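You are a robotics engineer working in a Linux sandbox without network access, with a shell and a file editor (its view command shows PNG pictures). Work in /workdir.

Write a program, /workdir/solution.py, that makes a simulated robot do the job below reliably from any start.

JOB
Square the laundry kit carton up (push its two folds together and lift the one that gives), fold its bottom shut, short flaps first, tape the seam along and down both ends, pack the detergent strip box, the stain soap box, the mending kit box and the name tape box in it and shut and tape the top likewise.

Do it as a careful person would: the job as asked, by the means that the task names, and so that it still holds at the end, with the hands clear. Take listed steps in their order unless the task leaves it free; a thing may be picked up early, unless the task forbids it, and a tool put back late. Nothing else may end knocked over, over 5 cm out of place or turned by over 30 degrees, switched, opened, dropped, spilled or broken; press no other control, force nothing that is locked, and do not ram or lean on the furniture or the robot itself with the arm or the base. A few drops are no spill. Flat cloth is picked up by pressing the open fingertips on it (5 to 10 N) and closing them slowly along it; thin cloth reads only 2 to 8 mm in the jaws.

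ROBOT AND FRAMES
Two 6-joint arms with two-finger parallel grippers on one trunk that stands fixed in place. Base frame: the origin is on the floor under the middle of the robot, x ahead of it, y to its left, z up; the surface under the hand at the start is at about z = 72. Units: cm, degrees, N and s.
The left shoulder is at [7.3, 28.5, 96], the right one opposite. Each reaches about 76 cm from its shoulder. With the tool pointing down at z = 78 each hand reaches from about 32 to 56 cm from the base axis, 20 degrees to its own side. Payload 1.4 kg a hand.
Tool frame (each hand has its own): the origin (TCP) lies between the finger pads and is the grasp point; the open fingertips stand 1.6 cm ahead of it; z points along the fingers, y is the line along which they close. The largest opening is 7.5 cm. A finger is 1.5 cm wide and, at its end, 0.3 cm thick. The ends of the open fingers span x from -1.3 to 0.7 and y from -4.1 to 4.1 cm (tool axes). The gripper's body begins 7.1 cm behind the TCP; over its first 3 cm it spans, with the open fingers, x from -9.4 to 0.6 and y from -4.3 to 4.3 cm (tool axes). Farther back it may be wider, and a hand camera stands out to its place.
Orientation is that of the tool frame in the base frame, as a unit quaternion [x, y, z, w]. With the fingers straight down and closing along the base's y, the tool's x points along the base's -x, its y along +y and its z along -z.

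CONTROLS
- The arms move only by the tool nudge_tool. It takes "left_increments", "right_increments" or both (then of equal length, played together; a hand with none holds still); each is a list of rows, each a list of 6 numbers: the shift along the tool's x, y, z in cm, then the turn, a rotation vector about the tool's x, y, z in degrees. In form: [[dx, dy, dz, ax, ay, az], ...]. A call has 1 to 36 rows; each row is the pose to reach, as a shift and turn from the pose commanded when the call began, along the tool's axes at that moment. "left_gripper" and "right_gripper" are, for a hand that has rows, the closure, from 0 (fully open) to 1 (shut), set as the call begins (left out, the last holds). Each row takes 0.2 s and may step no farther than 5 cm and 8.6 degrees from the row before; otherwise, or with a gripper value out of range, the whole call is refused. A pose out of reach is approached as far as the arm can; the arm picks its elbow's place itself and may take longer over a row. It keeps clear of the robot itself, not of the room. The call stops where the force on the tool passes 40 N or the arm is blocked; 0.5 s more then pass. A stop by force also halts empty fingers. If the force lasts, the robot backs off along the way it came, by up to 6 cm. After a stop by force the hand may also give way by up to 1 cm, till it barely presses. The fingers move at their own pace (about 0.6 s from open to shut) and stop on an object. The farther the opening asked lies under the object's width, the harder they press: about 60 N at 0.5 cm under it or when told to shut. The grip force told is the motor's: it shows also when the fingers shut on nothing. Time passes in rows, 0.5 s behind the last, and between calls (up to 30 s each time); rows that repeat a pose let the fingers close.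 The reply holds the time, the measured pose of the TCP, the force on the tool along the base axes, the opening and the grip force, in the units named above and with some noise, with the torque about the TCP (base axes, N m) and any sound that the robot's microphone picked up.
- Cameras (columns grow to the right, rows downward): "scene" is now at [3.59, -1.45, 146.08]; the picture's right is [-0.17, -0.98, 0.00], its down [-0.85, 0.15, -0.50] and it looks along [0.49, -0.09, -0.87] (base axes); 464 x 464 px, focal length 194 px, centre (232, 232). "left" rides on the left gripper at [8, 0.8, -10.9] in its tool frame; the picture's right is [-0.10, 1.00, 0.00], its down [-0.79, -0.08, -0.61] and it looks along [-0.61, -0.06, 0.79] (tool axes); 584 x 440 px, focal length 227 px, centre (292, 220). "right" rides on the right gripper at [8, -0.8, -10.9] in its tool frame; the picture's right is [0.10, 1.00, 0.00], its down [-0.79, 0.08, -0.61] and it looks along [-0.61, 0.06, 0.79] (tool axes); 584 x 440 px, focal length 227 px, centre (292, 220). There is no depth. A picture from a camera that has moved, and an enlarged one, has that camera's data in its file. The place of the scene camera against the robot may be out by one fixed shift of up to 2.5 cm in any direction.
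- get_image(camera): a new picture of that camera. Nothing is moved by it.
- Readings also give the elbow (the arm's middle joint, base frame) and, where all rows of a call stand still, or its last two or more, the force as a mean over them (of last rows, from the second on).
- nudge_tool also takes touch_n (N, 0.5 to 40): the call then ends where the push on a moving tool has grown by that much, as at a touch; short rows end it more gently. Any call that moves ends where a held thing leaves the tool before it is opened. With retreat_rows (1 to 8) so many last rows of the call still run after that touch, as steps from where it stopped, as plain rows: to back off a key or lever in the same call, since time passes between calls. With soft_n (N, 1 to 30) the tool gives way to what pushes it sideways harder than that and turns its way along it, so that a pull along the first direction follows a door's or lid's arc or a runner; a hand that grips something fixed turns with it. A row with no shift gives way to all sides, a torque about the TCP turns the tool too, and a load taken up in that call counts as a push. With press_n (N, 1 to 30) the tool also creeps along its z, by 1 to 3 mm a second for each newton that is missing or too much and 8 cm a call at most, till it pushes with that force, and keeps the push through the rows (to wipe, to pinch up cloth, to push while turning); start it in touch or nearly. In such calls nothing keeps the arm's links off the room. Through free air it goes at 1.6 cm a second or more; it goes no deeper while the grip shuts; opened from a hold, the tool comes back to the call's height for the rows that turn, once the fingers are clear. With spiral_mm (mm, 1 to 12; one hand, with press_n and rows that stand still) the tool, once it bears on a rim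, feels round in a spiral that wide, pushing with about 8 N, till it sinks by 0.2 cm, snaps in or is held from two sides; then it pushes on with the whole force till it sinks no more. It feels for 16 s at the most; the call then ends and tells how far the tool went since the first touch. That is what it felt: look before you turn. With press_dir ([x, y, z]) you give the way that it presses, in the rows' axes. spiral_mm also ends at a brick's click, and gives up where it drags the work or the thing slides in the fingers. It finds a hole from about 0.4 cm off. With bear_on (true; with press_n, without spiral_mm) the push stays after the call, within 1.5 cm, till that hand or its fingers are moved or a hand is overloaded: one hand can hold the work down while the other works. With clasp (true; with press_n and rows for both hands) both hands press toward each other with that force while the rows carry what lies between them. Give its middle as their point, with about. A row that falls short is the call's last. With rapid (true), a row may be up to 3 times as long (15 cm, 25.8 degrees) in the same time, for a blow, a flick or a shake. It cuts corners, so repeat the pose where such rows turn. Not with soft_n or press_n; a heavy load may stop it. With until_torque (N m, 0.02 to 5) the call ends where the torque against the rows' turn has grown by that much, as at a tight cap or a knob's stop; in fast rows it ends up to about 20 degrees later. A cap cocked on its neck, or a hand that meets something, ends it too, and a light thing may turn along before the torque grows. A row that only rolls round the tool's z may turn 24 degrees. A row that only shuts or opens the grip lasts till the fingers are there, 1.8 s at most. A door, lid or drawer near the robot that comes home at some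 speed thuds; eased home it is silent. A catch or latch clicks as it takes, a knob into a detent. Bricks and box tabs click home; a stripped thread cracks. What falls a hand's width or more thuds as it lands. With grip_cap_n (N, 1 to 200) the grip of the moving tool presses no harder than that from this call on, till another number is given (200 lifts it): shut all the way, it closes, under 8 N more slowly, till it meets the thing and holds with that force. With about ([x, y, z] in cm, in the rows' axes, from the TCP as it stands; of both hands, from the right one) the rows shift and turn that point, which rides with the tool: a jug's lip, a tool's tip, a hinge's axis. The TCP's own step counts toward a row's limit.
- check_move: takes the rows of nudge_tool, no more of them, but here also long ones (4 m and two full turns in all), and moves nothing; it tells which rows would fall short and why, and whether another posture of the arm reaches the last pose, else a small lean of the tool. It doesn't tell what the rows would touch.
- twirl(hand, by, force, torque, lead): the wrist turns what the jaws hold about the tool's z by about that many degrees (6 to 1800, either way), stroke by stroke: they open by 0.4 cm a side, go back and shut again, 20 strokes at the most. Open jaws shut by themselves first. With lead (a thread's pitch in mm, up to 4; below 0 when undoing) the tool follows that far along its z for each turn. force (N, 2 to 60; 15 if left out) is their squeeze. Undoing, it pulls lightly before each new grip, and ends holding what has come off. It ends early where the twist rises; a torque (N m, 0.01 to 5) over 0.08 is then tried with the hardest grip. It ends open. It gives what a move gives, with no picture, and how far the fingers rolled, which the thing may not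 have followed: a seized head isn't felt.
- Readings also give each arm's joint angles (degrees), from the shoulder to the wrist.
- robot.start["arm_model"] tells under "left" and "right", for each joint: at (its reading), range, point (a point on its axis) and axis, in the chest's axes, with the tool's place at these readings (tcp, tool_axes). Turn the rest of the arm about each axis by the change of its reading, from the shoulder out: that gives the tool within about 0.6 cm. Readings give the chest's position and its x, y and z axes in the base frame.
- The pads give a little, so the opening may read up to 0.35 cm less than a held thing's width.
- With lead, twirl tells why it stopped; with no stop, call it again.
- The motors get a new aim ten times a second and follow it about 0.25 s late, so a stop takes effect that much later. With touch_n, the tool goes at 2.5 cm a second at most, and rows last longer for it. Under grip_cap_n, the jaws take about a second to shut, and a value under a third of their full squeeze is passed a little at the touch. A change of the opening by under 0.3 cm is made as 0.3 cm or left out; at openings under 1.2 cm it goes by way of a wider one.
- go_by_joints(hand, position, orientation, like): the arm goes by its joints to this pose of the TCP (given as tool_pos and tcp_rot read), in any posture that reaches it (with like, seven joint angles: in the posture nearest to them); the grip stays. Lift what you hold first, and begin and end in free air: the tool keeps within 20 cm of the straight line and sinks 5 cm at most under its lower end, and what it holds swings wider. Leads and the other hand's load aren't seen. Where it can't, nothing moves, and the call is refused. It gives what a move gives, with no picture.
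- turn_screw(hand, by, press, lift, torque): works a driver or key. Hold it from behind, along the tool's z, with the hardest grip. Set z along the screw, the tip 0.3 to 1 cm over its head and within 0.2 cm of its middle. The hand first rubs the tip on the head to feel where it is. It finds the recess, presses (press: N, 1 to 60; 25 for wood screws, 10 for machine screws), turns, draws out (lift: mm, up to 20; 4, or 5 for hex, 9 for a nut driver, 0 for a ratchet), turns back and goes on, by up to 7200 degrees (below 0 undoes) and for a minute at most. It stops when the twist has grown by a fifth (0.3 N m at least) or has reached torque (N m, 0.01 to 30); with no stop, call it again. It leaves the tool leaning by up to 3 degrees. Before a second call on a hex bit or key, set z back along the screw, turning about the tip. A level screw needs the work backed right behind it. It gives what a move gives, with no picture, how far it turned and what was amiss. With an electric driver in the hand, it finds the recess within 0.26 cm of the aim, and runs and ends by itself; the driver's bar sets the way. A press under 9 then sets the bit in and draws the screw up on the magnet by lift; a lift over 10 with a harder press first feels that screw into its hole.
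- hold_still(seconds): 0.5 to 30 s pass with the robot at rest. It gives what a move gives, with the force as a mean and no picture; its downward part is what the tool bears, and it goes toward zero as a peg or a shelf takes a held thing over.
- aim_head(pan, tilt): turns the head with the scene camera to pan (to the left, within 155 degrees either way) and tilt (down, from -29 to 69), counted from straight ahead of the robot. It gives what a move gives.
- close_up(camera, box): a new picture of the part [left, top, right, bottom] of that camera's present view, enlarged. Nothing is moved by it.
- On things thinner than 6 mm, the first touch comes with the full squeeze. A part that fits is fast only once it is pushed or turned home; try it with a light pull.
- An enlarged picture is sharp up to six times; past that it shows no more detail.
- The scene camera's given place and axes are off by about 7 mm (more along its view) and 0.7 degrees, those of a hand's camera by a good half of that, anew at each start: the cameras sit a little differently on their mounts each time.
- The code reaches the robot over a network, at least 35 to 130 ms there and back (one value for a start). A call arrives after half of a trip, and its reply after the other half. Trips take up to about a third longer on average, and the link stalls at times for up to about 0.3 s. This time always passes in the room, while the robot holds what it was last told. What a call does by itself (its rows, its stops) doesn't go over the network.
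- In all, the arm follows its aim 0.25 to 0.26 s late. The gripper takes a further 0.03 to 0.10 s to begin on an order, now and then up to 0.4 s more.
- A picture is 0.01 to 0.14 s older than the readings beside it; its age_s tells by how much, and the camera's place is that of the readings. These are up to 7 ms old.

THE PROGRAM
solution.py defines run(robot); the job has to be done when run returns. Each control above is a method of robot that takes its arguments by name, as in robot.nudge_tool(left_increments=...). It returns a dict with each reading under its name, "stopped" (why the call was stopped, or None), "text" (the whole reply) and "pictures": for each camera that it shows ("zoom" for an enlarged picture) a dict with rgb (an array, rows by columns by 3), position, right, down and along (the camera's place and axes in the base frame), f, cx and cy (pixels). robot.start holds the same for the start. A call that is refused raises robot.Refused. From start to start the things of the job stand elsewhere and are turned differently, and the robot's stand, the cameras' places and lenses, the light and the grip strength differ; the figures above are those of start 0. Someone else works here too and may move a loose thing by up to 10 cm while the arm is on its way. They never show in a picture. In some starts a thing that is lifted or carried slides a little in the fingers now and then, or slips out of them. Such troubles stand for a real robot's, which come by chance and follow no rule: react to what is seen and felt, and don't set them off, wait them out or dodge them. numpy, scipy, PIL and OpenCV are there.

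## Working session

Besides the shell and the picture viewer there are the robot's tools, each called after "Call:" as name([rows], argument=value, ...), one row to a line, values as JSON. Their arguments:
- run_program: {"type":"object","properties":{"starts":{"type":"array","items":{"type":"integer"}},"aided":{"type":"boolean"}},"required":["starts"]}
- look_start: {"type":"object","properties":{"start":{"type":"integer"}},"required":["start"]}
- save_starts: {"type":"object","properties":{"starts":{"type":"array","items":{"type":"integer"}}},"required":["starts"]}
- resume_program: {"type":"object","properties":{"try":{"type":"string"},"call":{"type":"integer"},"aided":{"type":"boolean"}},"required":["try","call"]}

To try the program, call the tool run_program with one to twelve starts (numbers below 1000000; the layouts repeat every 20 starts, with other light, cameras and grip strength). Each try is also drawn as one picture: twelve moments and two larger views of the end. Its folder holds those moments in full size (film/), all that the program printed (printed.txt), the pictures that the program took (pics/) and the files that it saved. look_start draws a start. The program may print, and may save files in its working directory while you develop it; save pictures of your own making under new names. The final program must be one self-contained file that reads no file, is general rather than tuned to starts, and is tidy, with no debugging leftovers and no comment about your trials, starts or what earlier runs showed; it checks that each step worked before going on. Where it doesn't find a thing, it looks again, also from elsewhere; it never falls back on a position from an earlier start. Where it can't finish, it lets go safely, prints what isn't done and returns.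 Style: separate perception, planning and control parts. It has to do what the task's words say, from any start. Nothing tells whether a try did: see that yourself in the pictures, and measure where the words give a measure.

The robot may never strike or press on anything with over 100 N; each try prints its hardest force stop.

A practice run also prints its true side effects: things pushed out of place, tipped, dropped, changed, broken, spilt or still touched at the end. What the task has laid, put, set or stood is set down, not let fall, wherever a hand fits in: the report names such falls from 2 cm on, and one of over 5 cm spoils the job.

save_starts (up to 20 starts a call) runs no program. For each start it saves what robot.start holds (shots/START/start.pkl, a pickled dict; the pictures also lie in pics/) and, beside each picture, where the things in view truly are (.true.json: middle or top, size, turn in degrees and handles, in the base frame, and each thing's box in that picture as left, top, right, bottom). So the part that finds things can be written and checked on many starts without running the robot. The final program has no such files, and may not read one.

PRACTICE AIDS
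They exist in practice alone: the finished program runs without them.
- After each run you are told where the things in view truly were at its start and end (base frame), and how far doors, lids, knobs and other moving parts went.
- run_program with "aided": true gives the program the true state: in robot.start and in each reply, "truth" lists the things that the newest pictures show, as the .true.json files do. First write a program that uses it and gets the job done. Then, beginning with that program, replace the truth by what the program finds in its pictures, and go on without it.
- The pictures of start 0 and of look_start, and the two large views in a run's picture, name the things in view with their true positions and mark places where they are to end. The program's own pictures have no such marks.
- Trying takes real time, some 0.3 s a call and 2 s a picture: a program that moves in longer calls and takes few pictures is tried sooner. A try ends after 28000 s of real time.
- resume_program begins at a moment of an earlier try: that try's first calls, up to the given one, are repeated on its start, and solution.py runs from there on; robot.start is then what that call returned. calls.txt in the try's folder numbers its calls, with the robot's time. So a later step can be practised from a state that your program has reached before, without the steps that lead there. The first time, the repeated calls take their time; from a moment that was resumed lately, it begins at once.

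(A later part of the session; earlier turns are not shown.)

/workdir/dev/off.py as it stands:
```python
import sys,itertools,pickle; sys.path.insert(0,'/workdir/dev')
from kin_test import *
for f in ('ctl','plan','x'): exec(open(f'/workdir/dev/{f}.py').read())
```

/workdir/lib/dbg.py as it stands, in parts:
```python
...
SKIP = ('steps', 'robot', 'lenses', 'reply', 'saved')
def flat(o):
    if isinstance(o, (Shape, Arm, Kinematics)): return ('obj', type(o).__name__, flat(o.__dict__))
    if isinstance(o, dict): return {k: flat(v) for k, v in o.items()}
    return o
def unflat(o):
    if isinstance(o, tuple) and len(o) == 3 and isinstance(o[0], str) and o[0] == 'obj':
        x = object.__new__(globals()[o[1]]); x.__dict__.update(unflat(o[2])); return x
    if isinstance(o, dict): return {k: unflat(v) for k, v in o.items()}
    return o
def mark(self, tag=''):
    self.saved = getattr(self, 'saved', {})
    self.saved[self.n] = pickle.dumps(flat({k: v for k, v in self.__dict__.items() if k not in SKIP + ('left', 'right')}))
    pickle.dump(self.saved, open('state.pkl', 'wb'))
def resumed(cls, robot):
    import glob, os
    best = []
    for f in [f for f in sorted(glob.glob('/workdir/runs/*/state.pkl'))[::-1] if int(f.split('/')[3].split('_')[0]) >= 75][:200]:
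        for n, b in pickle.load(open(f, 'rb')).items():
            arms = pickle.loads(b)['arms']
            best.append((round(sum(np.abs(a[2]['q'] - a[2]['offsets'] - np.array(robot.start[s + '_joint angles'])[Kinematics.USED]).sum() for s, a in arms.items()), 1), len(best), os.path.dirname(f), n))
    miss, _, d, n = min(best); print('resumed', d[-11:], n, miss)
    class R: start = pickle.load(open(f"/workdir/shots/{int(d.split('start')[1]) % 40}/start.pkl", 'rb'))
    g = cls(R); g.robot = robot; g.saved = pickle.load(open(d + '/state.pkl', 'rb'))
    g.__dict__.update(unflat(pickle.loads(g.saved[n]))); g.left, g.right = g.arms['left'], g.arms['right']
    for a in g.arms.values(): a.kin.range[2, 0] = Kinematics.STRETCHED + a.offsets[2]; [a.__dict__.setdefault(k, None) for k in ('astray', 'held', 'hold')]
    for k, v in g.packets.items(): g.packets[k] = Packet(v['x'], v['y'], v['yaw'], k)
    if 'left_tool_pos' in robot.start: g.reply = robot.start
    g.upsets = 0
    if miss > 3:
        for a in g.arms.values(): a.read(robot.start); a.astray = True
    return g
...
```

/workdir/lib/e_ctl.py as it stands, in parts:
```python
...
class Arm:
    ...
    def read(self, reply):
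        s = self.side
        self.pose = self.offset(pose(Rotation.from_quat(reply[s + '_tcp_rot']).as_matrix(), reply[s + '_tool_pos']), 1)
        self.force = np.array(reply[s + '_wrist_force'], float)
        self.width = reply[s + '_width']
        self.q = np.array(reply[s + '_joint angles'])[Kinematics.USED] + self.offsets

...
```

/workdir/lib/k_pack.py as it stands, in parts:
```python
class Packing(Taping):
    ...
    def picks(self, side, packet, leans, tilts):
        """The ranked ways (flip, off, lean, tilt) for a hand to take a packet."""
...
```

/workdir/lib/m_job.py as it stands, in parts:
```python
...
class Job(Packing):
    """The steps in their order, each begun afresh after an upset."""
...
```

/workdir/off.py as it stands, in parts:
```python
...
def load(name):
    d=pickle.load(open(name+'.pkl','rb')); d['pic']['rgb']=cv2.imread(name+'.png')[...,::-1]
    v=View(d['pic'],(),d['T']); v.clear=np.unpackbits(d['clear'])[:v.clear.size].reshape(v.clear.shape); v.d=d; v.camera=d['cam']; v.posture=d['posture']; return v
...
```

View /workdir/v/m.png

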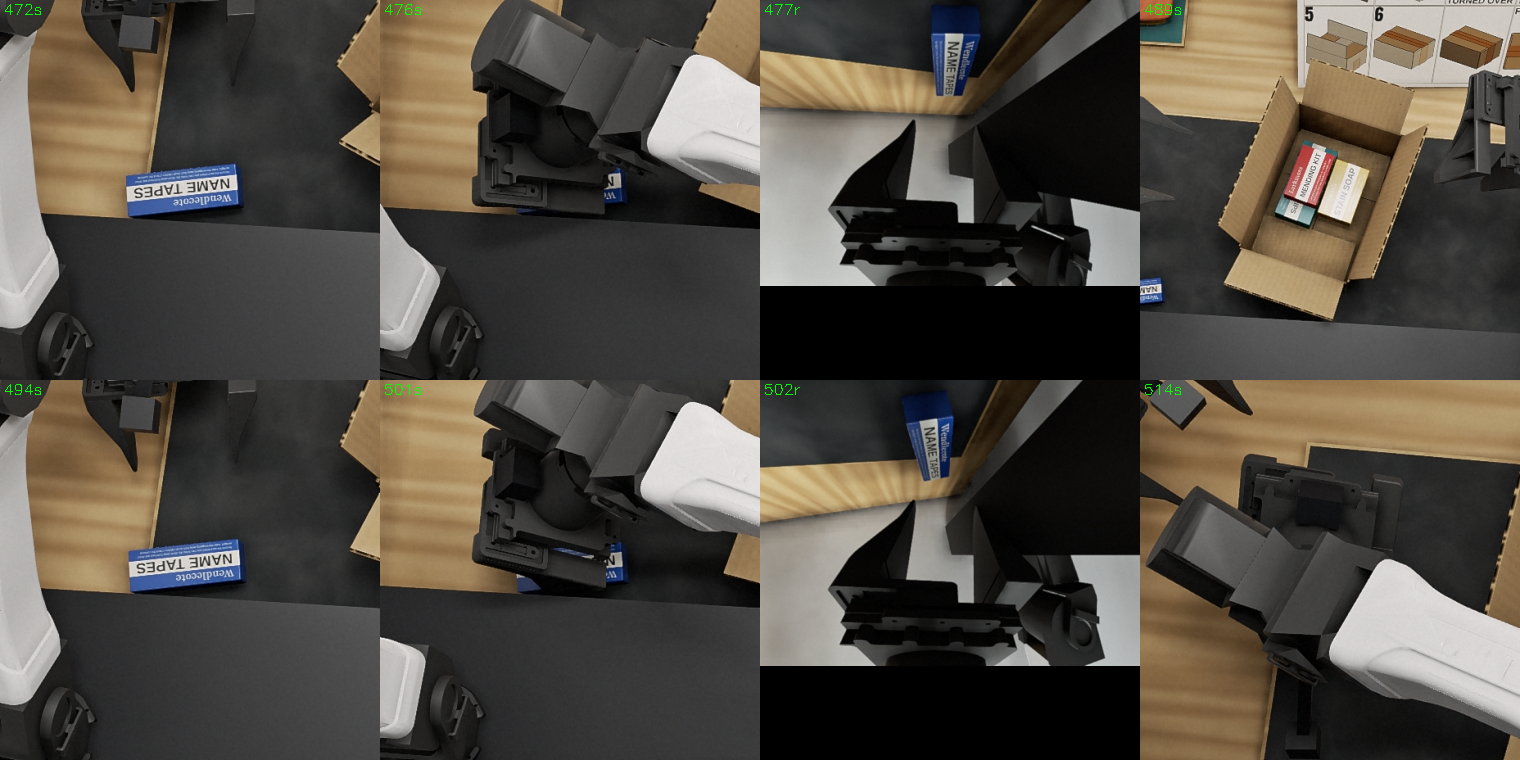

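```bash
cd /workdir; cat off.py dry.py | head -70; cat mkj; cat lib/x3.py lib/x4.py; cat lib/h_turn.py
```

```text
import pickle,sys,glob,json,time,os
for f in ('a_','b_','c_','d_','e_','f_'): exec(open(glob.glob(f'/workdir/lib/{f}*.py')[0]).read())
np.set_printoptions(precision=2,suppress=True,linewidth=170)
_d=pickle.load(open('/workdir/shots/1/start.pkl','rb'))
K={s:Kinematics(_d['arm_model'][s],np.array(_d['chest position'])) for s in ('left','right')}
def load(name):
    d=pickle.load(open(name+'.pkl','rb')); d['pic']['rgb']=cv2.imread(name+'.png')[...,::-1]
    v=View(d['pic'],(),d['T']); v.clear=np.unpackbits(d['clear'])[:v.clear.size].reshape(v.clear.shape); v.d=d; v.camera=d['cam']; v.posture=d['posture']; return v
def draw(v,shapes,T=None,scale=1):
    im=v.rgb.copy(); im[v.clear==0]=im[v.clear==0]//2+np.array([60,0,60],np.uint8); old=v.T
    im=cv2.resize(im,None,fx=scale,fy=scale,interpolation=cv2.INTER_CUBIC)
    if T is not None: v.T=T
    for i,s in enumerate(shapes):
        l=Outline(s,v,shapes[:i]+shapes[i+1:])
        for p in l.pixels: cv2.circle(im,tuple(int(x) for x in ((p+.5)*scale-.5)*16),20,(0,255,0),-1,cv2.LINE_AA,4)
    v.T=old; return im
def sheet(ims,cols,out='/workdir/v/m.png'):
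    h=max(i.shape[0] for i in ims); w=max(i.shape[1] for i in ims); M=np.zeros((h*((len(ims)+cols-1)//cols),w*cols,3),np.uint8)
    for j,i in enumerate(ims): M[h*(j//cols):h*(j//cols)+i.shape[0],w*(j%cols):w*(j%cols)+i.shape[1]]=i
    cv2.imwrite(out,M[...,::-1])
exec(open('/workdir/off.py').read())
for f in sorted(glob.glob('/workdir/lib/[g-m]_*.py')): exec(open(f).read())
def layout(s,cls):
    class R: start=pickle.load(open(f'/workdir/shots/{s}/start.pkl','rb'))
    T={}
    for k in (s,s+20):
      for f in glob.glob(f'/workdir/shots/{k}/pics/*.true.json'):
        j=json.load(open(f)); j=j if isinstance(j,list) else j.get('things',j)
        for t in j: T[t['name']]=t
    g=cls(R); b=T['black work board']; g.board=Board(*b['centre'][:2],b['yaw']+90); g.margin=0
    g.gun=Gun(*apply(g.board.foot,[4.05,-32.05,0])[:2],g.board['yaw'])
    g.packets={n:Packet(*T[n]['centre'][:2],T[n]['yaw'],n) for n in Packet.KINDS if n in T}
    x,y,_=apply(g.board.foot,[-1,1,0]); g.carton=Carton(x,y,g.board['yaw']+90,'lying')
    return g
#!/bin/bash
cd /workdir; ./mk a_ b_ c_ d_ e_ f_ g_ h_ i_ j_ k_ m_ dbg ${1:-x4}
def run(robot):
    g=go_on(robot,6)
    ls=Job.lay_strip
    def lay(self,rack):
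        Rig.VERBOSE=Rig.SPLIT=True; self.ref=self.seam()
        try: return ls(self,rack)
        finally: Rig.VERBOSE=Rig.SPLIT=False; Job.lay_strip=ls
    Job.lay_strip=lay
    logged(g.work)
def run(robot):
    logged(lambda: Job(robot).work())


class Pinch:
    """One of two fingertips that carry the carton between them.

    `stages` lists the carton's motion so far and the hand's turn (a rotation vector), which it follows in part."""

    def __init__(self, arm, point, normal, stages, height):
        self.arm, self.point, self.normal, self.stages, self.height = arm, point, normal, stages, height
        self.toward = heading(-stages[len(stages) // 2][0][:3, :3] @ normal)
        self.azimuth = heading(point - [*arm.kin.base, 0])

    def pose(self, yaw, lean, veer, share, stage=0, out=0.0, up=0.0, force=0.0):
        motion, turn = self.stages[stage]
        normal = motion[:3, :3] @ self.normal
        R = spun(share * turn * Z) @ spun(turn * (1, 1, 0)) @ leant(self.azimuth + yaw, lean, self.toward + veer)
        T = tip_at(R, apply(motion, self.point) + normal * (bulge(R, -normal, self.height) + out) + up * Z)
        return self.arm.kin.straining(T, -force * normal) if force else T

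    def task(self, leans, veers, shares):
        options, last = [], len(self.stages) - 1
        for cost, choice in variants((0, 30, -30, 60, -60, 90, -90), leans, veers, shares):
            off = [apply(self.pose(*choice, k), TIP) - apply(self.stages[k][0], self.point) for k in (0, last)]
            options.append((0.5 * cost + 2.5 * max(0.0, np.linalg.norm(off, axis=1).max() - 0.9), choice))
        return options, lambda *c: [self.pose(*c, 0, 3, 5), *(self.pose(*c, k) for k in range(0, last + 1, 2)), self.pose(*c, last, 3, 5)]


HANGING = 35.0  # the tube's tilt when it hangs from a hinge of its roof


class Turning(Squaring):
    """Moving the carton about, standing it up and turning it over."""

    def clearance(self, carton):
        """How far a carton would be from the other things, the platform and from overhanging the board."""
        T, half = carton.bounds()
        grid = np.array(list(itertools.product(np.linspace(-1, 1, 7), np.linspace(-1, 1, 7), (-0.95, -0.3, 0.4, 1))))
        balls = np.column_stack([apply(T, grid * half), np.zeros(len(grid))])
        over = np.abs(apply(inv(self.board.foot), balls[:, :3])[:, 0]).max() - 16.5
        return min(4.0 - over, *(obstacle.distance(balls) for obstacle in [PLATFORM, *self.obstacles([self.carton])]))

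    def work_place(self):
        """Where the carton is worked on: within reach of both arms, with room to spin it."""
        def merit(place):
            spinning = min(self.clearance(Carton(*place, yaw, 'stilts')) for yaw in range(0, 180, 30))
            return min(spinning, 3.0) - 0.12 * np.linalg.norm((place - WORK_PLACE) * (2, 1))

        return max((apply(self.board.foot, [x, y, 0])[:2] for x in np.linspace(-3, 3, 5) for y in np.linspace(-10, 10, 9)), key=merit)

    def leftward(self, point):
        """The direction in which two hands best face each other across a point."""
        return unit(unit([*(self.left.kin.base - point[:2]), 0]) - unit([*(self.right.kin.base - point[:2]), 0]))

    def plan_carry(self, points, stages, height, *options):
        """The room left, and both hands' pinches with their choices, for taking two opposite points through stages."""
        normal = unit(points[0] - points[1])
        way = 1 if (stages[len(stages) // 2][0][:3, :3] @ normal) @ self.leftward(points.mean(0)) > 0 else -1
        pinches = [Pinch(arm, point, sign * normal, stages, height)
                   for arm, point, sign in zip(self.arms.values(), points[::way], (way, -way))]
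        left, *choices = self.rank_both(*(pinch.task(*options) for pinch in pinches), but=[self.carton])
        return left, pinches, choices

    def carry(self, pinches, choices, squeeze):
        """Close two fingertips on the carton, take it through their stages and let go."""
        def poses(*where):
            return [pinch.pose(*choice, *where) for pinch, choice in zip(pinches, choices)]

        last = len(pinches[0].stages) - 1
        self.go_both(*poses(0, 3, 5), 0.0)
        self.confirm(self.carton)
        self.move(*poses(0, 2.5), speed=10)
        self.servo(*poses(0, 0.8), tries=1, speed=6)
        self.move(*poses(0, 0, 0, squeeze), speed=4, hold=1)
        ways = zip(*(poses(k, 0, 0, squeeze) for k in range(1, last + 1)))
        if self.move(*map(list, ways), speed=6, spin=22, hold=2):
            away = unit(self.left.tip - self.right.tip)
            self.move(*([shifted(arm.pose, 3 * arm.way * away + up * Z) for up in (0, 5)] for arm in self.arms.values()), speed=8)
        else:
            self.move(*poses(last, 1.5), speed=4)
            self.move(*poses(last, 3, 5), speed=12)

    def plan_shift(self, start, goal):
        """The best plan for carrying the standing carton from start to goal."""
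        turn, plans = goal['yaw'] - start['yaw'], []
        stages = [(level(*(start.foot[:2, 3] * (1 - s) + goal.foot[:2, 3] * s), start['yaw'] + turn * s, BOARD_Z + up) @ inv(start.foot),
                   Z * turn * (s - 0.5)) for s, up in zip((0, 0.02, 0.25, 0.5, 0.75, 0.98, 1), (0, 0.7, 0.7, 0.7, 0.7, 0.7, 0))]
        rise = start.bounds()[1][2] * 2 - start.rim
        for axis in (0, 1):
            normal = start.foot[:3, axis]
            if abs(stages[3][0][:3, :3] @ normal @ self.leftward(goal.foot[:3, 3])) > 0.45:
                points = start.foot[:3, 3] + (start.rim - 3) * Z + np.outer((1, -1), normal * HALF[axis])
                plans.append(self.plan_carry(points, stages, 3 + rise, (38, 28, 50), (0, 30, -30), (0.6, 0.9, 0.3)))
        return max(plans, key=lambda plan: plan[0], default=(-99, None, None))

    def shift_to(self, x, y, yaw, within=(2.5, 9.0)):
        """Carry the standing carton to a place, stage by stage; `yaw` less the present one is the whole turn."""
        for _ in range(6):
            start = self.carton
            turn = yaw - start['yaw']
            if math.dist((x, y), (start['x'], start['y'])) < within[0] and abs(turn) < within[1]:
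                return
            whole = 1 / math.ceil(max(abs(turn), 1) / 100)
            for share in (whole, 0.7 * whole, 0.45 * whole):
                step = start.changed(x=x, y=y, yaw=start['yaw'] + share * turn)
                left, pinches, choices = self.plan_shift(start, step)
                if left > 0:
                    break
            else:
                raise Failed('the hands cannot shift the carton')
            self.carry(pinches, choices, 5.0 if self.packets else 8.0)
            self.find_carton(step, 5, 20)
        raise Failed('the carton does not get to its place')

    def plan_tipping(self, toward, place, turn, pinch, reach, height, roll=56.0):
        """A plan for tipping the carton toward a heading so that it ends at a place, turned a little.

        It tips about the foot edge `reach` ahead of its middle; `pinch` is how far ahead of that middle and how high
        the short walls are held, and `height` how high its middle stands."""
        start = level(self.carton['x'], self.carton['y'], toward, BOARD_Z)
        edge, middle, stages = np.array([reach, 0, 0]), np.array([0, 0, height]), []
        down = level(*place, toward + turn, BOARD_Z) @ pose(p=[-height, 0, 0])
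        landing = apply(down, rot(Y, roll) @ (middle - edge))
        for angle, s, up in ((0, 0, 0), (0.15 * roll, 0.1, 0.6), (0.4 * roll, 0.3, 1), (0.7 * roll, 0.6, 1), (roll, 1, 1),
                             (roll, 1, -0.2), (0.7 * roll + 27, 1, -0.3), (0.35 * roll + 58, 1, -0.3), (90, 1, -0.1)):
            R = rot(Z, toward + turn * s) @ rot(Y, angle)
            foot = down[:3, 3] if s == 1 else apply(start, middle) * (1 - s) + landing * s - R @ (middle - edge)
            motion = pose(R, [*foot[:2], BOARD_Z + up]) @ pose(p=-edge) @ inv(start)
            stages.append((motion, R[:, 1] * (min(angle, roll) - roll / 2) + Z * turn * (s - 0.5)))
        points = apply(start, [[pinch[0], side * HALF[0], pinch[1]] for side in (1, -1)])
        return self.plan_carry(points, stages, 12, (55, 45, 65, 35), (0, 20, -20, 40, -40), (0.6,))

    def turn_over(self, place):
        """Tip the carton from its stilts onto a long wall, and on to its shut end."""
        lower, upper = dict.fromkeys(Carton.LOWER, 90), dict.fromkeys(Carton.UPPER, 90)
        for _ in range(5):
            if self.carton.stance == 'upright':
                return
            if self.carton.stance == 'stilts':
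                self.shift_to(*place, self.carton['yaw'] + wrapped(heading(self.leftward(place)) - self.carton['yaw'], 180), (5, 15))
                ways, tipping = (self.carton['yaw'] - 90, self.carton['yaw'] + 90), ((-5, 14), HALF[1], WALL + FLAP)
            else:
                ways, tipping = (self.carton['yaw'] - 90,), ((-3.2, 12), WALL + PLY, HALF[1])
            turn = np.clip(wrapped(heading(self.leftward(place)) - self.carton['yaw'], 180), -20, 20)
            plans = {toward: self.plan_tipping(toward, place, turn, *tipping) for toward in ways}
            toward = max(plans, key=lambda toward: plans[toward][0])
            print('  tip', {round(k): round(v[0], 1) for k, v in plans.items()})
            if plans[toward][0] < -0.5:
                raise Failed('the hands cannot tip the carton')
            self.carry(*plans[toward][1:], 8.0)
            yaw = toward + turn + 90
            stances = [Carton(*place, yaw, 'lying', **upper), Carton(*place, yaw, 'upright', **lower), Carton(*place, yaw, 'stilts', **upper)]
            self.find_stance(stances[self.carton.stance == 'lying':] + stances[:self.carton.stance == 'lying'])

    def raising(self, place, toward):
        """The poses of the lying tube's middle as it is lifted by its near end, swung round and pivoted upright."""
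        lying, reach = self.carton, WALL + FLAP

        def tilted(edge, yaw, tilt, up=0.0):
            return level(*edge, yaw, BOARD_Z + up) @ pose(rot(Y, tilt)) @ pose(p=[-reach, 0, HALF[1]])

        yaw, edge = lying['yaw'] - 90, place - HALF[1] * rot(Z, toward)[:2, 0]
        start = tilted(lying.foot[:2, 3] + reach * rot(Z, yaw)[:2, 0], yaw, 0)
        hanging, stages = tilted(edge, toward, HANGING, 1.5), [start]
        for s, tilt, up in ((0, 16, 0), (0, HANGING, 1.5), (0.33, HANGING, 1.5), (0.67, HANGING, 1.5)):
            T = tilted((0, 0), yaw + wrapped(toward - yaw) * s, tilt, up)
            T[:2, 3] = start[:2, 3] * (1 - s) + hanging[:2, 3] * s
            stages.append(T)
        return stages + [hanging] + [tilted(edge, toward, tilt) for tilt in np.linspace(HANGING, 90, 7)]

    def stand_up(self, place):
        """Take the lying tube by the roof's near flap, let it hang, and pivot it upright on its far end."""
        lying, plans = self.carton, []
        stages = {toward: self.raising(place, toward) for toward in (-80, -72, -90, 70, 80)}
        hull = np.array(list(itertools.product(np.linspace(-1, 1, 9), np.linspace(-1, 1, 5), (-1, 1)))) * [WALL + FLAP, *HALF]
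        hulls = {toward: np.column_stack([np.vstack([apply(T, hull) for T in way]), np.zeros(len(way) * len(hull))])
                 for toward, way in stages.items()}
        free = {toward: min(obstacle.distance(balls) for obstacle in [PLATFORM, *self.obstacles([lying])]) for toward, balls in hulls.items()}

        def way(along, veer, roll, bend, toward):
            z, y = rot(Z, veer) @ X, Z * roll
            grip = pose(np.column_stack([np.cross(y, z), y, z]), [-WALL - FLAP + 2.4, along, HALF[1] - PLY])
            start, bends = stages[toward][0], [bend, bend - 6] + [24] * 5 + [22, 20, 17, 14, 11, 8]
            bent = start @ shifted(turned(grip, Y, bend, grip[:3, 3]), 0.8 * Z)
            held = [T @ turned(grip, Y, angle, [-WALL, 0, HALF[1]]) for T, angle in zip(stages[toward], bends)]
            return [shifted(bent, -3.2 * start[:3, 0] + 3.5 * Z), shifted(bent, -2.3 * start[:3, 0]), bent, *held, shifted(held[-1], 4 * Z)]

        for side, arm in self.arms.items():
            options = variants(np.array([3, 0, 5.5, -3]) * arm.way, np.array([35, 50, 20, 62, 0]) * -arm.way, (1, -1), (30, 37, 44), stages)
            options = [(0.5 * cost + 0.03 * choice[3] + max(0.0, 2 - free[choice[4]]), choice) for cost, choice in options]
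            plans.append((*self.ranked(side, options, way, 5.0, but=[lying])[0][:3], side))
        _, left, choice, side = max(plans, key=lambda plan: plan[0])
        print('  stand', side, round(left, 1), np.array(choice), round(free[choice[4]], 1))
        if left < -0.5:
            raise Failed('no hand can stand the carton up')
        arm, poses = self.arms[side], way(*choice)
        self.make_way(self.other(side).side, np.vstack([*arm.kin.balls(arm.kin.solve(np.array(poses)), OPEN), hulls[choice[4]][::3]]))
        self.go(side, poses[0], 5.0)
        self.confirm(lying)
        self.reach(**{side: poses[1:3]}, speed=8)
        self.move(**{side: poses[3]}, speed=3, grip={side: 0.0}, hold=2)
        self.move(**{side: poses[4:9]}, speed=8, spin=25, hold=3)
        self.move(**{side: shifted(poses[9], -2.5 * Z)}, speed=1.5, touch_n=4)
        low = np.clip(arm.aim[2, 3] - poses[9][2, 3], -2.5, 1.0) - 0.15
        self.move(**{side: [shifted(T, low * Z * k) for T, k in zip(poses[10:-1], (1, 1, 0.9, 0.7, 0.4, 0))]}, speed=5)
        self.move(**{side: shifted(arm.aim, -2 * Z)}, speed=2, touch_n=4)
        self.move(**{side: arm.aim}, grip={side: 4.0}, hold=3)
        self.move(**{side: shifted(arm.aim, 7 * Z)}, speed=10)
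        self.find_stance([Carton(*place, choice[4] - 90, 'stilts'), lying, lying.changed(x=place[0], y=place[1], yaw=choice[4] + 90)], spread=6)
        if self.carton.stance == 'lying':
            raise Upset('the carton has fallen back')
```

```bash
cd /workdir; cat lib/j_tape.py lib/g_square.py; cat >> dry.py <<'EOF'
def state(run,n):
    src=open('/workdir/lib/dbg.py').read(); exec(src[src.index('def flat(o)'):src.index('def mark(')],globals())
    d=glob.glob(f'/workdir/runs/{run}*')[0]
    class R: start=pickle.load(open(f"/workdir/shots/{int(d.split('start')[1])%40}/start.pkl",'rb'))
    g=Job(R); S=pickle.load(open(d+'/state.pkl','rb')); n=max(k for k in S if k<=n)
    g.__dict__.update(unflat(pickle.loads(S[n]))); g.left,g.right=g.arms['left'],g.arms['right']; g.upsets=0; return g
EOF
cat > t1.py <<'EOF'
exec(open('dry.py').read())
g=state('104_start21',469); p=g.packets['name tape box']; print(p.values,g.carton.values)
for side in g.arms:
    for r in g.picks(side,p,range(-12,48,6),(0,8,-8,16,-16))[:4]: print(side,round(r[0],1),round(r[1],1),r[2],r[3][0].round())
EOF
python3 t1.py
```

```text
class Taping(Folding):
    """Working the tape gun with the right hand while the left one holds the flaps down."""
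    CARRYING = pose(tool_down(0, 10), [-9.5, -2.6, 2.3])    # the hand's pose on the lying gun, to move it
    WORKING = pose(tool_down(180, -25), [-10, -2.6, 2.3])  # and to tape with it
    WEIGHT, MASS_POINT = 4.7, np.array([-1.5, -1.2, 2.9])
    # The roller's way: how far along the seam and how high over the lid, the gun's slope, and the push along and up in N.
    STRIP = ((19, 5, 80, 0, 0), (16, -5, 84, 0, 0), (12.6, -5, 84, -5, 0), (12.6, -0.5, 80, -5, 2), (12.2, 0.9, 78, -4, -2),
             (11, 1.25, 76, -3, -7), (8, 1.25, 72, -2, -8), (4.5, 1.25, 67, -1.5, -8), (-5, 1.25, 55, -1.5, -8), (-5, 14, 55, 0, 0))

    def bearing(self, gun, hold, push=(0, 0, 0)):
        """The command that holds the gun at a pose against its weight and pushes with its roller."""
        kin, back = self.right.kin, inv(hold)
        return kin.straining(kin.straining(gun @ hold, self.WEIGHT * Z, apply(back, self.MASS_POINT)), push, apply(back, Gun.ROLLER))

    @staticmethod
    def gun_on(S, along, up, slope, aside=0.0):
        """The gun's pose with its roller at a place over the seam S."""
        u, v = cos(slope) * X - sin(slope) * Z, sin(slope) * X + cos(slope) * Z
        return S @ tip_at(np.column_stack([u, v, np.cross(u, v)]), [along, aside, PLY + up], Gun.ROLLER)

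    def holding(self, S, yaw, lean, up=0.5, force=0.0, along=-7.0):
        return self.left.kin.straining(S @ tip_at(tool_down(yaw, lean), [along, 0, up]), -force * Z)

    def taping_room(self, carton):
        """The room left when this carton is taped, and the left hand's turn and lean for it."""
        S, load = self.seam(carton), placed(inv(self.WORKING), Gun.BALLS)
        limits = dict(but=[self.carton, self.gun], touch=[Block(*carton.changed(**dict.fromkeys(Carton.UPPER, 90)).bounds())])
        _, right, _, q = self.ranked('right', variants(), lambda: [self.gun_on(S, *step[:3]) @ self.WORKING for step in self.STRIP],
                                     load=load, **limits)[0]
        _, left, choice, _ = self.ranked('left', variants((0, 10, -10), (45, 55, 35)), lambda *c: [self.holding(S, *c, 1.5), self.holding(S, *c, 7, 0, -11)],
                                         OPEN, avoid=[Cluster(self.right.kin.balls(q[7], 2.3, load))], **limits)[0]
        return min(left, right), choice

    def taping_spot(self):
        """The carton where it is best taped, with room to spin it."""
        middle = self.work_place()
        spots = [self.carton.changed(x=middle[0] + x, y=middle[1] + y, yaw=yaw)
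                 for x in (0, -2.5, 2.5) for y in (0, -3, -6, 3) for yaw in (-42, -50, -58, -66)]

        def merit(spot):
            spinning = min(self.clearance(spot.changed(yaw=yaw)) for yaw in range(0, 180, 30))
            return min(self.taping_room(spot)[0], 3.0) + min(spinning, 2.5) - 0.08 * math.dist(middle, spot.foot[:2, 3])

        return max(spots, key=merit)

    def gun_place(self, carton):
        """Where the gun can lie so that the right hand takes it both ways, clear of the spinning carton."""
        spinning = Cluster(np.array([[carton['x'], carton['y'], BOARD_Z + z, 15.0] for z in (0, 8, 16)]))
        options = []
        for x, y, yaw in itertools.product(range(-6, 13, 3), range(-39, -14, 3), range(0, 100, 8)):
            gun = Gun(*apply(self.board.foot, [x, y, 0])[:2], self.board['yaw'] + yaw)
            balls = placed(gun.foot, Gun.BALLS)
            over = (np.abs(apply(inv(self.board.foot), balls[2:, :3])[:, :2]) - (16, 43)).max()
            if over < 0 and spinning.distance(balls) > 0:
                options.append((0.01 * yaw + 0.04 * math.hypot(x - 4, y + 32) + 0.3 * max(0.0, 5 - spinning.distance(balls)), (gun,)))
        return self.plan('right', options, lambda gun: [shifted(gun.foot @ hold, up * Z) for hold in (self.CARRYING, self.WORKING) for up in (0, 9)],
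                         opening=5.5, but=[self.gun, self.carton], avoid=[spinning])[0]

    def find_gun(self):
        points = apply(self.gun.bounds()[0], CORNERS * (self.gun.bounds()[1] + [2, 3, 0]))
        views = [self.look_from('right', points, near=22, far=38), self.overview(points, 12)]
        self.gun = self.find(self.gun, 'right', 12, 30, [view for view in views if view is not None])

    def take_gun(self, hold):
        arm = self.right
        self.find_gun()
        T = self.gun.foot @ hold
        if self.ranked('right', variants(), lambda: [T, shifted(T, 8 * Z)], 6.0, but=[self.gun])[0][1] < -1.0:
            raise Upset('the tape gun cannot be taken where it lies')
        self.go('right', shifted(T, 8 * Z), 6.0)
        self.confirm(self.gun)
        self.move(right=shifted(T, 3 * Z), speed=10)
        self.servo(right=T, tries=2, speed=6)
        self.move(right=arm.aim, grip={'right': 0.0}, hold=4)
        if not 1.6 < arm.width < 3.0:
            self.release('right', 6.0, shifted(T, 9 * Z))
            raise Upset('the tape gun was not gripped')
        arm.held, arm.hold, arm.load, self.gun = self.gun, hold, placed(inv(hold), Gun.BALLS + [0, 0, 0, 0.7]), None
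        self.move(right=[self.bearing(shifted(arm.held.foot, up * Z), hold) for up in (1, 5)], speed=6)

    def release(self, side, opening, way):
        arm = self.arms[side]
        arm.held, arm.load = None, None
        self.move(**{side: arm.aim}, grip={side: opening}, grip_cap_n=200, hold=3)
        self.move(**{side: way}, speed=10)

    def lay_gun(self, gun):
        hold = self.right.hold
        self.go('right', self.bearing(shifted(gun.foot, 6 * Z), hold), speed=15)
        self.move(right=self.bearing(shifted(gun.foot, 2.5 * Z), hold), speed=8)
        self.servo(right=shifted(gun.foot @ hold, 1.5 * Z), tries=1, speed=6)
        self.move(right=[self.bearing(gun.foot, hold), gun.foot @ hold], speed=2, hold=1)
        self.gun = gun.changed()
        self.release('right', 6.0, shifted(self.right.aim, 9 * Z))

    def move_gun(self, goal):
        """Bring the gun to a place, and see that it lies there."""
        for _ in range(3):
            distance, angle = gap(self.gun.foot, goal.foot)
            if distance < 2.8 and angle < 12:
                return
            self.take_gun(self.CARRYING)
            self.lay_gun(goal)
            self.find_gun()
        raise Failed('the tape gun does not get to its place')

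    def lay_strip(self, rack):
        """Lay one strip up the far end wall and along the seam, well past its middle; True if it took on the wall."""
        S, (_, choice) = self.seam(), self.taping_room(self.carton)

        def roller(*steps):
            return [self.bearing(self.gun_on(S, *step[:3]), self.WORKING, S[:3, :3] @ (step[3], 0, step[4])) for step in steps]

        self.go('left', self.holding(S, *choice, 9), OPEN)
        self.confirm(self.carton)
        self.servo(self.holding(S, *choice, 5.5), tries=1)
        self.move([self.holding(S, *choice, 2), self.holding(S, *choice, 0.5, 8), self.holding(S, *choice, 0.5, 18)], speed=4, hold=1)
        self.left.busy, self.carton = True, self.carton.changed(**dict.fromkeys(Carton.UPPER, 90))
        self.take_gun(self.WORKING)
        self.go('right', *roller(self.STRIP[0]), speed=15)
        self.move(right=roller(self.STRIP[1]), speed=8, hold=2)
        self.move(right=roller(self.STRIP[2]), speed=3, hold=2)
        self.heard = []
        self.move(right=roller(*self.STRIP[3:5]), speed=3)
        anchored = any('rip' in sound for sound in self.heard)
        self.move(right=roller(*self.STRIP[5:8]), speed=3, hold=1)
        self.left.busy = False
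        self.move([self.holding(S, *choice, 2.5), self.holding(S, *choice, 7, 0, -11)], speed=8)
        self.make_way('left', self.right.kin.balls(self.right.kin.solve(np.array(roller(*self.STRIP[7:]))), 2.3, self.right.load))
        self.move(right=roller(self.STRIP[8]), speed=3, hold=1)
        self.move(right=roller(self.STRIP[9]), speed=6)
        self.lay_gun(rack)
        return anchored

    def tape_end(self, spot, yaw, rack):
        """Turn one end of the carton away from the robot and tape the seam from there."""
        self.move_gun(rack)
        self.shift_to(spot['x'], spot['y'], yaw)
        anchored = self.lay_strip(rack)
        views = self.find_carton(self.carton, 4, 10)
        for name in ('long+', 'long-'):
            self.carton = scan(self.carton, name, (90, 55), views)
        print('  taped', anchored, round(taped(self.seam(), views), 2))
        if not anchored or min(self.carton['long+'], self.carton['long-']) < 90 or taped(self.seam(), views) < 0.85:
            raise Upset('the tape does not lie as it should')


# ======================================================================================
# Skills
# ======================================================================================

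LYING_X = 40.0
WORK_PLACE = np.array([36.5, -9.0])


class Squaring(Cell):
    """Opening the flat carton into a square tube."""
    FACE = np.array([-0.3, 0.95, -0.6])  # where the finger's side bears on a wall
    ARC = (20, 17), (29, 13), (41, 10), (55, 7), (70, 5), (85, 3)  # the walls' angle and the push that it takes

    def square_up(self):
        for attempt in range(7):
            if self.carton['spread'] < 60 and not self.raise_fold(min(28 + 3 * attempt, 36)):
                self.find_tube(self.carton, 10, 15)
                continue
            self.overfold(min(10 + 7 * attempt, 30))
            if self.carton['spread'] > 86 - attempt:
                return
        raise Failed('the carton is not squared up')

    def floor_wall(self):
        """A frame under the wall that the tube lies on, x along the tube and y to the left."""
        return self.carton.foot @ pose(rot(Z, -90), [7.5 * cos(self.carton['spread']), 0, 0])

    def find_tube(self, expected, span, turn):
        self.carton = expected
        floor = self.floor_wall()[:3, 3]
        views = self.watch(expected)
        tubes = [self.tube_on(floor, expected['yaw'], spread) for spread in (2, 20, 40, 60, 76, 90, 104)]
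        tubes = [search(tube, views, (span, 4), turn, 1.6)[0] for tube in tubes]
        best = max(tubes, key=lambda tube: quality(tube, views, 0.8))
        best = scan(fitted(best, views, 2, 4)[0], 'spread', best['spread'] + np.arange(-8, 9, 2), views)
        self.carton, rating = fitted(best.changed(spread=max(best['spread'], 2)), views, 1, 2, spread=4)
        if rating < 0.5:
            self.find_carton(best, spread=10)

    @staticmethod
    def tube_on(floor, yaw, spread):
        x, y, _ = floor - rot(Z, yaw) @ X * 7.5 * cos(spread)
        return Carton(x, y, yaw, 'lying', spread=spread)

    def raise_fold(self, push):
        """Push the folds together and lift the right one till the walls stand; False if it did not give.

        The flat carton gives best to a finger that overhangs the fold. A fingertip on the board has only just hold of the flat fold, so it lifts that once, then again with a deeper hold."""
        B, yaw, spread = self.floor_wall(), self.carton['yaw'], self.carton['spread']
        inward, standing, flat = B[:3, 1], self.tube_on(B[:3, 3], yaw, 90), spread < 10
        ahead, aside, _ = apply(inv(B), self.board.foot[:3, 3])
        outward, drift = np.clip((LYING_X - B[0, 3]) / B[0, 0], 0, max(0.0, ahead + 7)), np.clip(WORK_PLACE[1] + 2 - B[1, 3], min(aside + 1.5, 0.0), 0.0)
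        first, floors = (2.0, 0.5) if flat else (spread, 2.2), [0.0, 0.0]

        def left(turn, lean, angle=0.0, out=0.0, up=0.0, force=0.0, down=0.0):
            T = B @ tip_at(rot(X, -np.interp(angle, (35, 85), (13, 33))) @ tool_down(turn, lean), [0, 11.3 + out, floors[0] + up])
            return self.left.kin.straining(T, -force * inward - down * Z)

        def right(turn, lean, angle, depth, out=0.0, up=0.0, force=0.0):
            R = rot(X, np.interp(depth, (0.5, 1.3), (0.08 * angle - 2, 13 - 0.05 * angle))) @ tool_down(turn, lean + 0.1 * angle)
            fold = np.array([0, -11, 2 * PLY]) + rot(X, -angle) @ [0, -15.1, -2 * PLY]
            T = B @ tip_at(R, fold - Y * (bulge(R, Y, depth) + out) + Z * (floors[1] + up - depth))
            return self.right.kin.straining(T, force * inward)

        def swing(*steps, **options):
            """Both hands through steps (angle, depth, force) of the fold's arc; True if they were stopped."""
            return self.move([left(*l, angle, 0, 0.003 * angle, max(force, 2), 2) for angle, _, force in steps],
                             [right(*r, angle, depth, 0, 0, force) for angle, depth, force in steps], **options)

        def give_up():
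            self.move(*([shifted(arm.pose, up * Z + 1.5 * arm.way * inward) for up in (0.5, 7)] for arm in self.arms.values()), speed=8)
            return False

        l = self.plan('left', variants((0, 12), (10, 0, 20, 30)), lambda *c: [left(*c, 85), left(*c, 85, 1, 5)],
                      but=self.loose(), touch=[Block(*standing.bounds())], least=-1.5)
        r = self.plan('right', variants((0, -12, -25), (15, 8, 0, -6)), lambda *c: [right(*c, 2, 0.5, 1.3), right(*c, 2, 0.5), right(*c, 90, 2)],
                      but=[self.carton], least=-1.5)
        finger = np.vstack([placed(left(*l, angle, 1.7), hand_balls(0)) for angle in (0, 85)])
        if any(Block(*packet.bounds()).distance(finger) < 0.3 for packet in self.packets.values()):
            self.go('left', left(*l, 0, -0.5, 7), 0.0)
            self.move(left=[left(*l, 0, out, up) for out, up in ((-0.5, 1.7), (1.7, 1.4), (4.7, 1.2), (1, 3))], speed=5)
        self.go_both(left(*l, first[0], 1, 5), right(*r, *first, 1.3, 5), 0.0)
        self.confirm(self.carton)
        self.servo(left(*l, first[0], 1, 2), right(*r, *first, 1.3, 2 * flat), tries=2, speed=8)
        for i, arm in enumerate((self.left, self.right)[:1 + flat]):
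            self.move(**{arm.side: shifted(arm.aim, -4 * Z)}, speed=2, touch_n=8)
            floors[i] = max(arm.tip[2] - BOARD_Z, -0.8)
        if max(floors) > 1.0:
            return give_up()
        self.move(left(*l, first[0], 1, 0, 0, 2), right(*r, *first, 1.1), speed=3, hold=1)
        swing((*first, 3), speed=3, hold=1)
        if flat:
            for angle, force, down, slide in ((3, 10, 2, 0), (3, 10, 2, outward), (3, push, 4, 0), (12, push, 4, 0)):
                B = B @ pose(p=slide * X)
                self.carton = self.tube_on(B[:3, 3], yaw, 2)
                stopped = self.move(left(*l, 0, 0, 0, force, down), right(*r, angle, 0.5, 0, 0, force), speed=4 if angle < 5 else 2, hold=1)
                if stopped or min(self.left.force @ inward, -self.right.force @ inward) < 0.5 * force:
                    return give_up()
            apart_flat = np.linalg.norm(self.left.tip - self.right.tip)
            if swing(*[(angle, 0.4, force) for angle, force in self.ARC[:3]], speed=5, hold=1):
                return give_up()
            if np.linalg.norm(self.left.tip - self.right.tip) > apart_flat:
                swing((20, 0.4, 14), (3, 0.4, 8), (2, 0.4, 0), speed=5)
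                return give_up()
            if swing(*[(angle, 0.4, force) for angle, force in self.ARC[3:]], speed=5, hold=10):
                return give_up()
            self.move(left(*l, 85, 0, 0, 2, 2), [right(*r, *step) for step in ((60, 0.4, 1), (40, 0.4, 1.5), (22, 0.4, 2), (14, 2.0, 1.5))], speed=8, hold=6)
            swing((14, 2.0, 3), (14, 2.0, 16), speed=4, hold=1)
        if swing(*[(angle, 1.3, force) for angle, force in self.ARC if angle > first[0]], speed=5) or np.linalg.norm(self.right.force) > 16:
            return give_up()
        self.move([left(*l, 85, out, 0.7, 3) for out in (0, drift)], [shifted(self.right.aim, out * inward) for out in (0, drift)], speed=4)
        self.carton = self.tube_on(apply(B, [0, drift, 0]), yaw, 85)
        self.left.busy = True
        return True

    def overfold(self, seconds, angle=146):
        """Lean the walls past the square, so that they spring back to it."""
        B = self.floor_wall()

        def right(yaw, lean, tilt, a, radius=14.3):
            R = rot(X, -tilt) @ tool_down(yaw, lean)
            return B @ tip_at(R, [0, -10.8 - radius * cos(a), radius * sin(a)], self.FACE)

        r = self.plan('right', variants((0, 15, -15), (28, 20, 36, 12), (25, 18, 10)),
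                      lambda *c: [right(*c, a) for a in (70, 102, angle)], but=self.loose(), least=-1.5)
        if self.left.busy:
            self.left.busy = False
            self.move(right=right(*r, 102, 14.6), speed=4, spin=20)
            self.move(left=[shifted(self.left.aim, apply(B, v) - B[:3, 3]) for v in ([0, 3, 3], [0, 18, 13])], speed=10)
        else:
            self.go('right', right(*r, 62, 19), 0.0)
            self.confirm(self.carton)
            self.move(right=[right(*r, 72, 14.8), right(*r, 102, 14.6)], speed=6)
        self.make_way('left', self.right.kin.balls(self.right.kin.solve(np.array([right(*r, a) for a in (110, angle)]))), 4)
        self.move(right=[right(*r, a) for a in (112, 125)], speed=5)
        self.move(right=[right(*r, a) for a in (138, angle + 8)], speed=2.5, touch_n=10)
        self.wait(seconds)
        self.move(right=[right(*r, a, 14.5) for a in (125, 110, 95, 85)] + [right(*r[:2], 10, 70, 17)], speed=6)
        self.move(right=shifted(self.right.aim, 5 * Z - 4 * B[:3, 1]))
        self.find_tube(self.tube_on(B[:3, 3], self.carton['yaw'], 90), 8, 10)
{'x': np.float64(19.766264826865896), 'y': np.float64(24.959350866866277), 'yaw': np.float64(-79.19126072457814)} {'x': np.float64(32.864686402464606), 'y': np.float64(-2.6642829968127697), 'yaw': np.float64(-206.9154781222833), 'spread': 90, 'short+': np.float64(-2.829655640026615), 'long+': np.float64(-21.793481729756195), 'short-': np.float64(-29.070316434566408), 'long-': np.float64(-18.721474030012832), 'foot short+': 90, 'foot long+': 90, 'foot short-': 90, 'foot long-': 90}
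left -0.6 1.0 (0, 0, -12, -16) [ 31.  27. 139.  34.  89. -50.]
left -0.7 0.9 (0, 0, -6, -16) [ 27.  23. 143.  31.  85. -54.]
left -0.7 1.2 (0, 1.3, -6, -16) [ 30.  24. 141.  31.  84. -51.]
left -0.7 0.1 (0, 0, -6, -8) [ 31.  18. 149.  23.  89. -49.]
right -0.5 0.3 (180, 0, 42, 8) [ 69.  58.  79.   8.  64. -20.]
right -0.7 0.1 (180, 0, 36, 8) [ 70.  61.  70.  20.  67. -22.]
right -0.9 1.0 (180, 1.3, 42, 16) [ 68.  64.  68.  16.  58. -17.]
right -0.9 0.9 (180, 1.3, 36, 16) [ 69.  69.  55.  30.  60. -20.]
```

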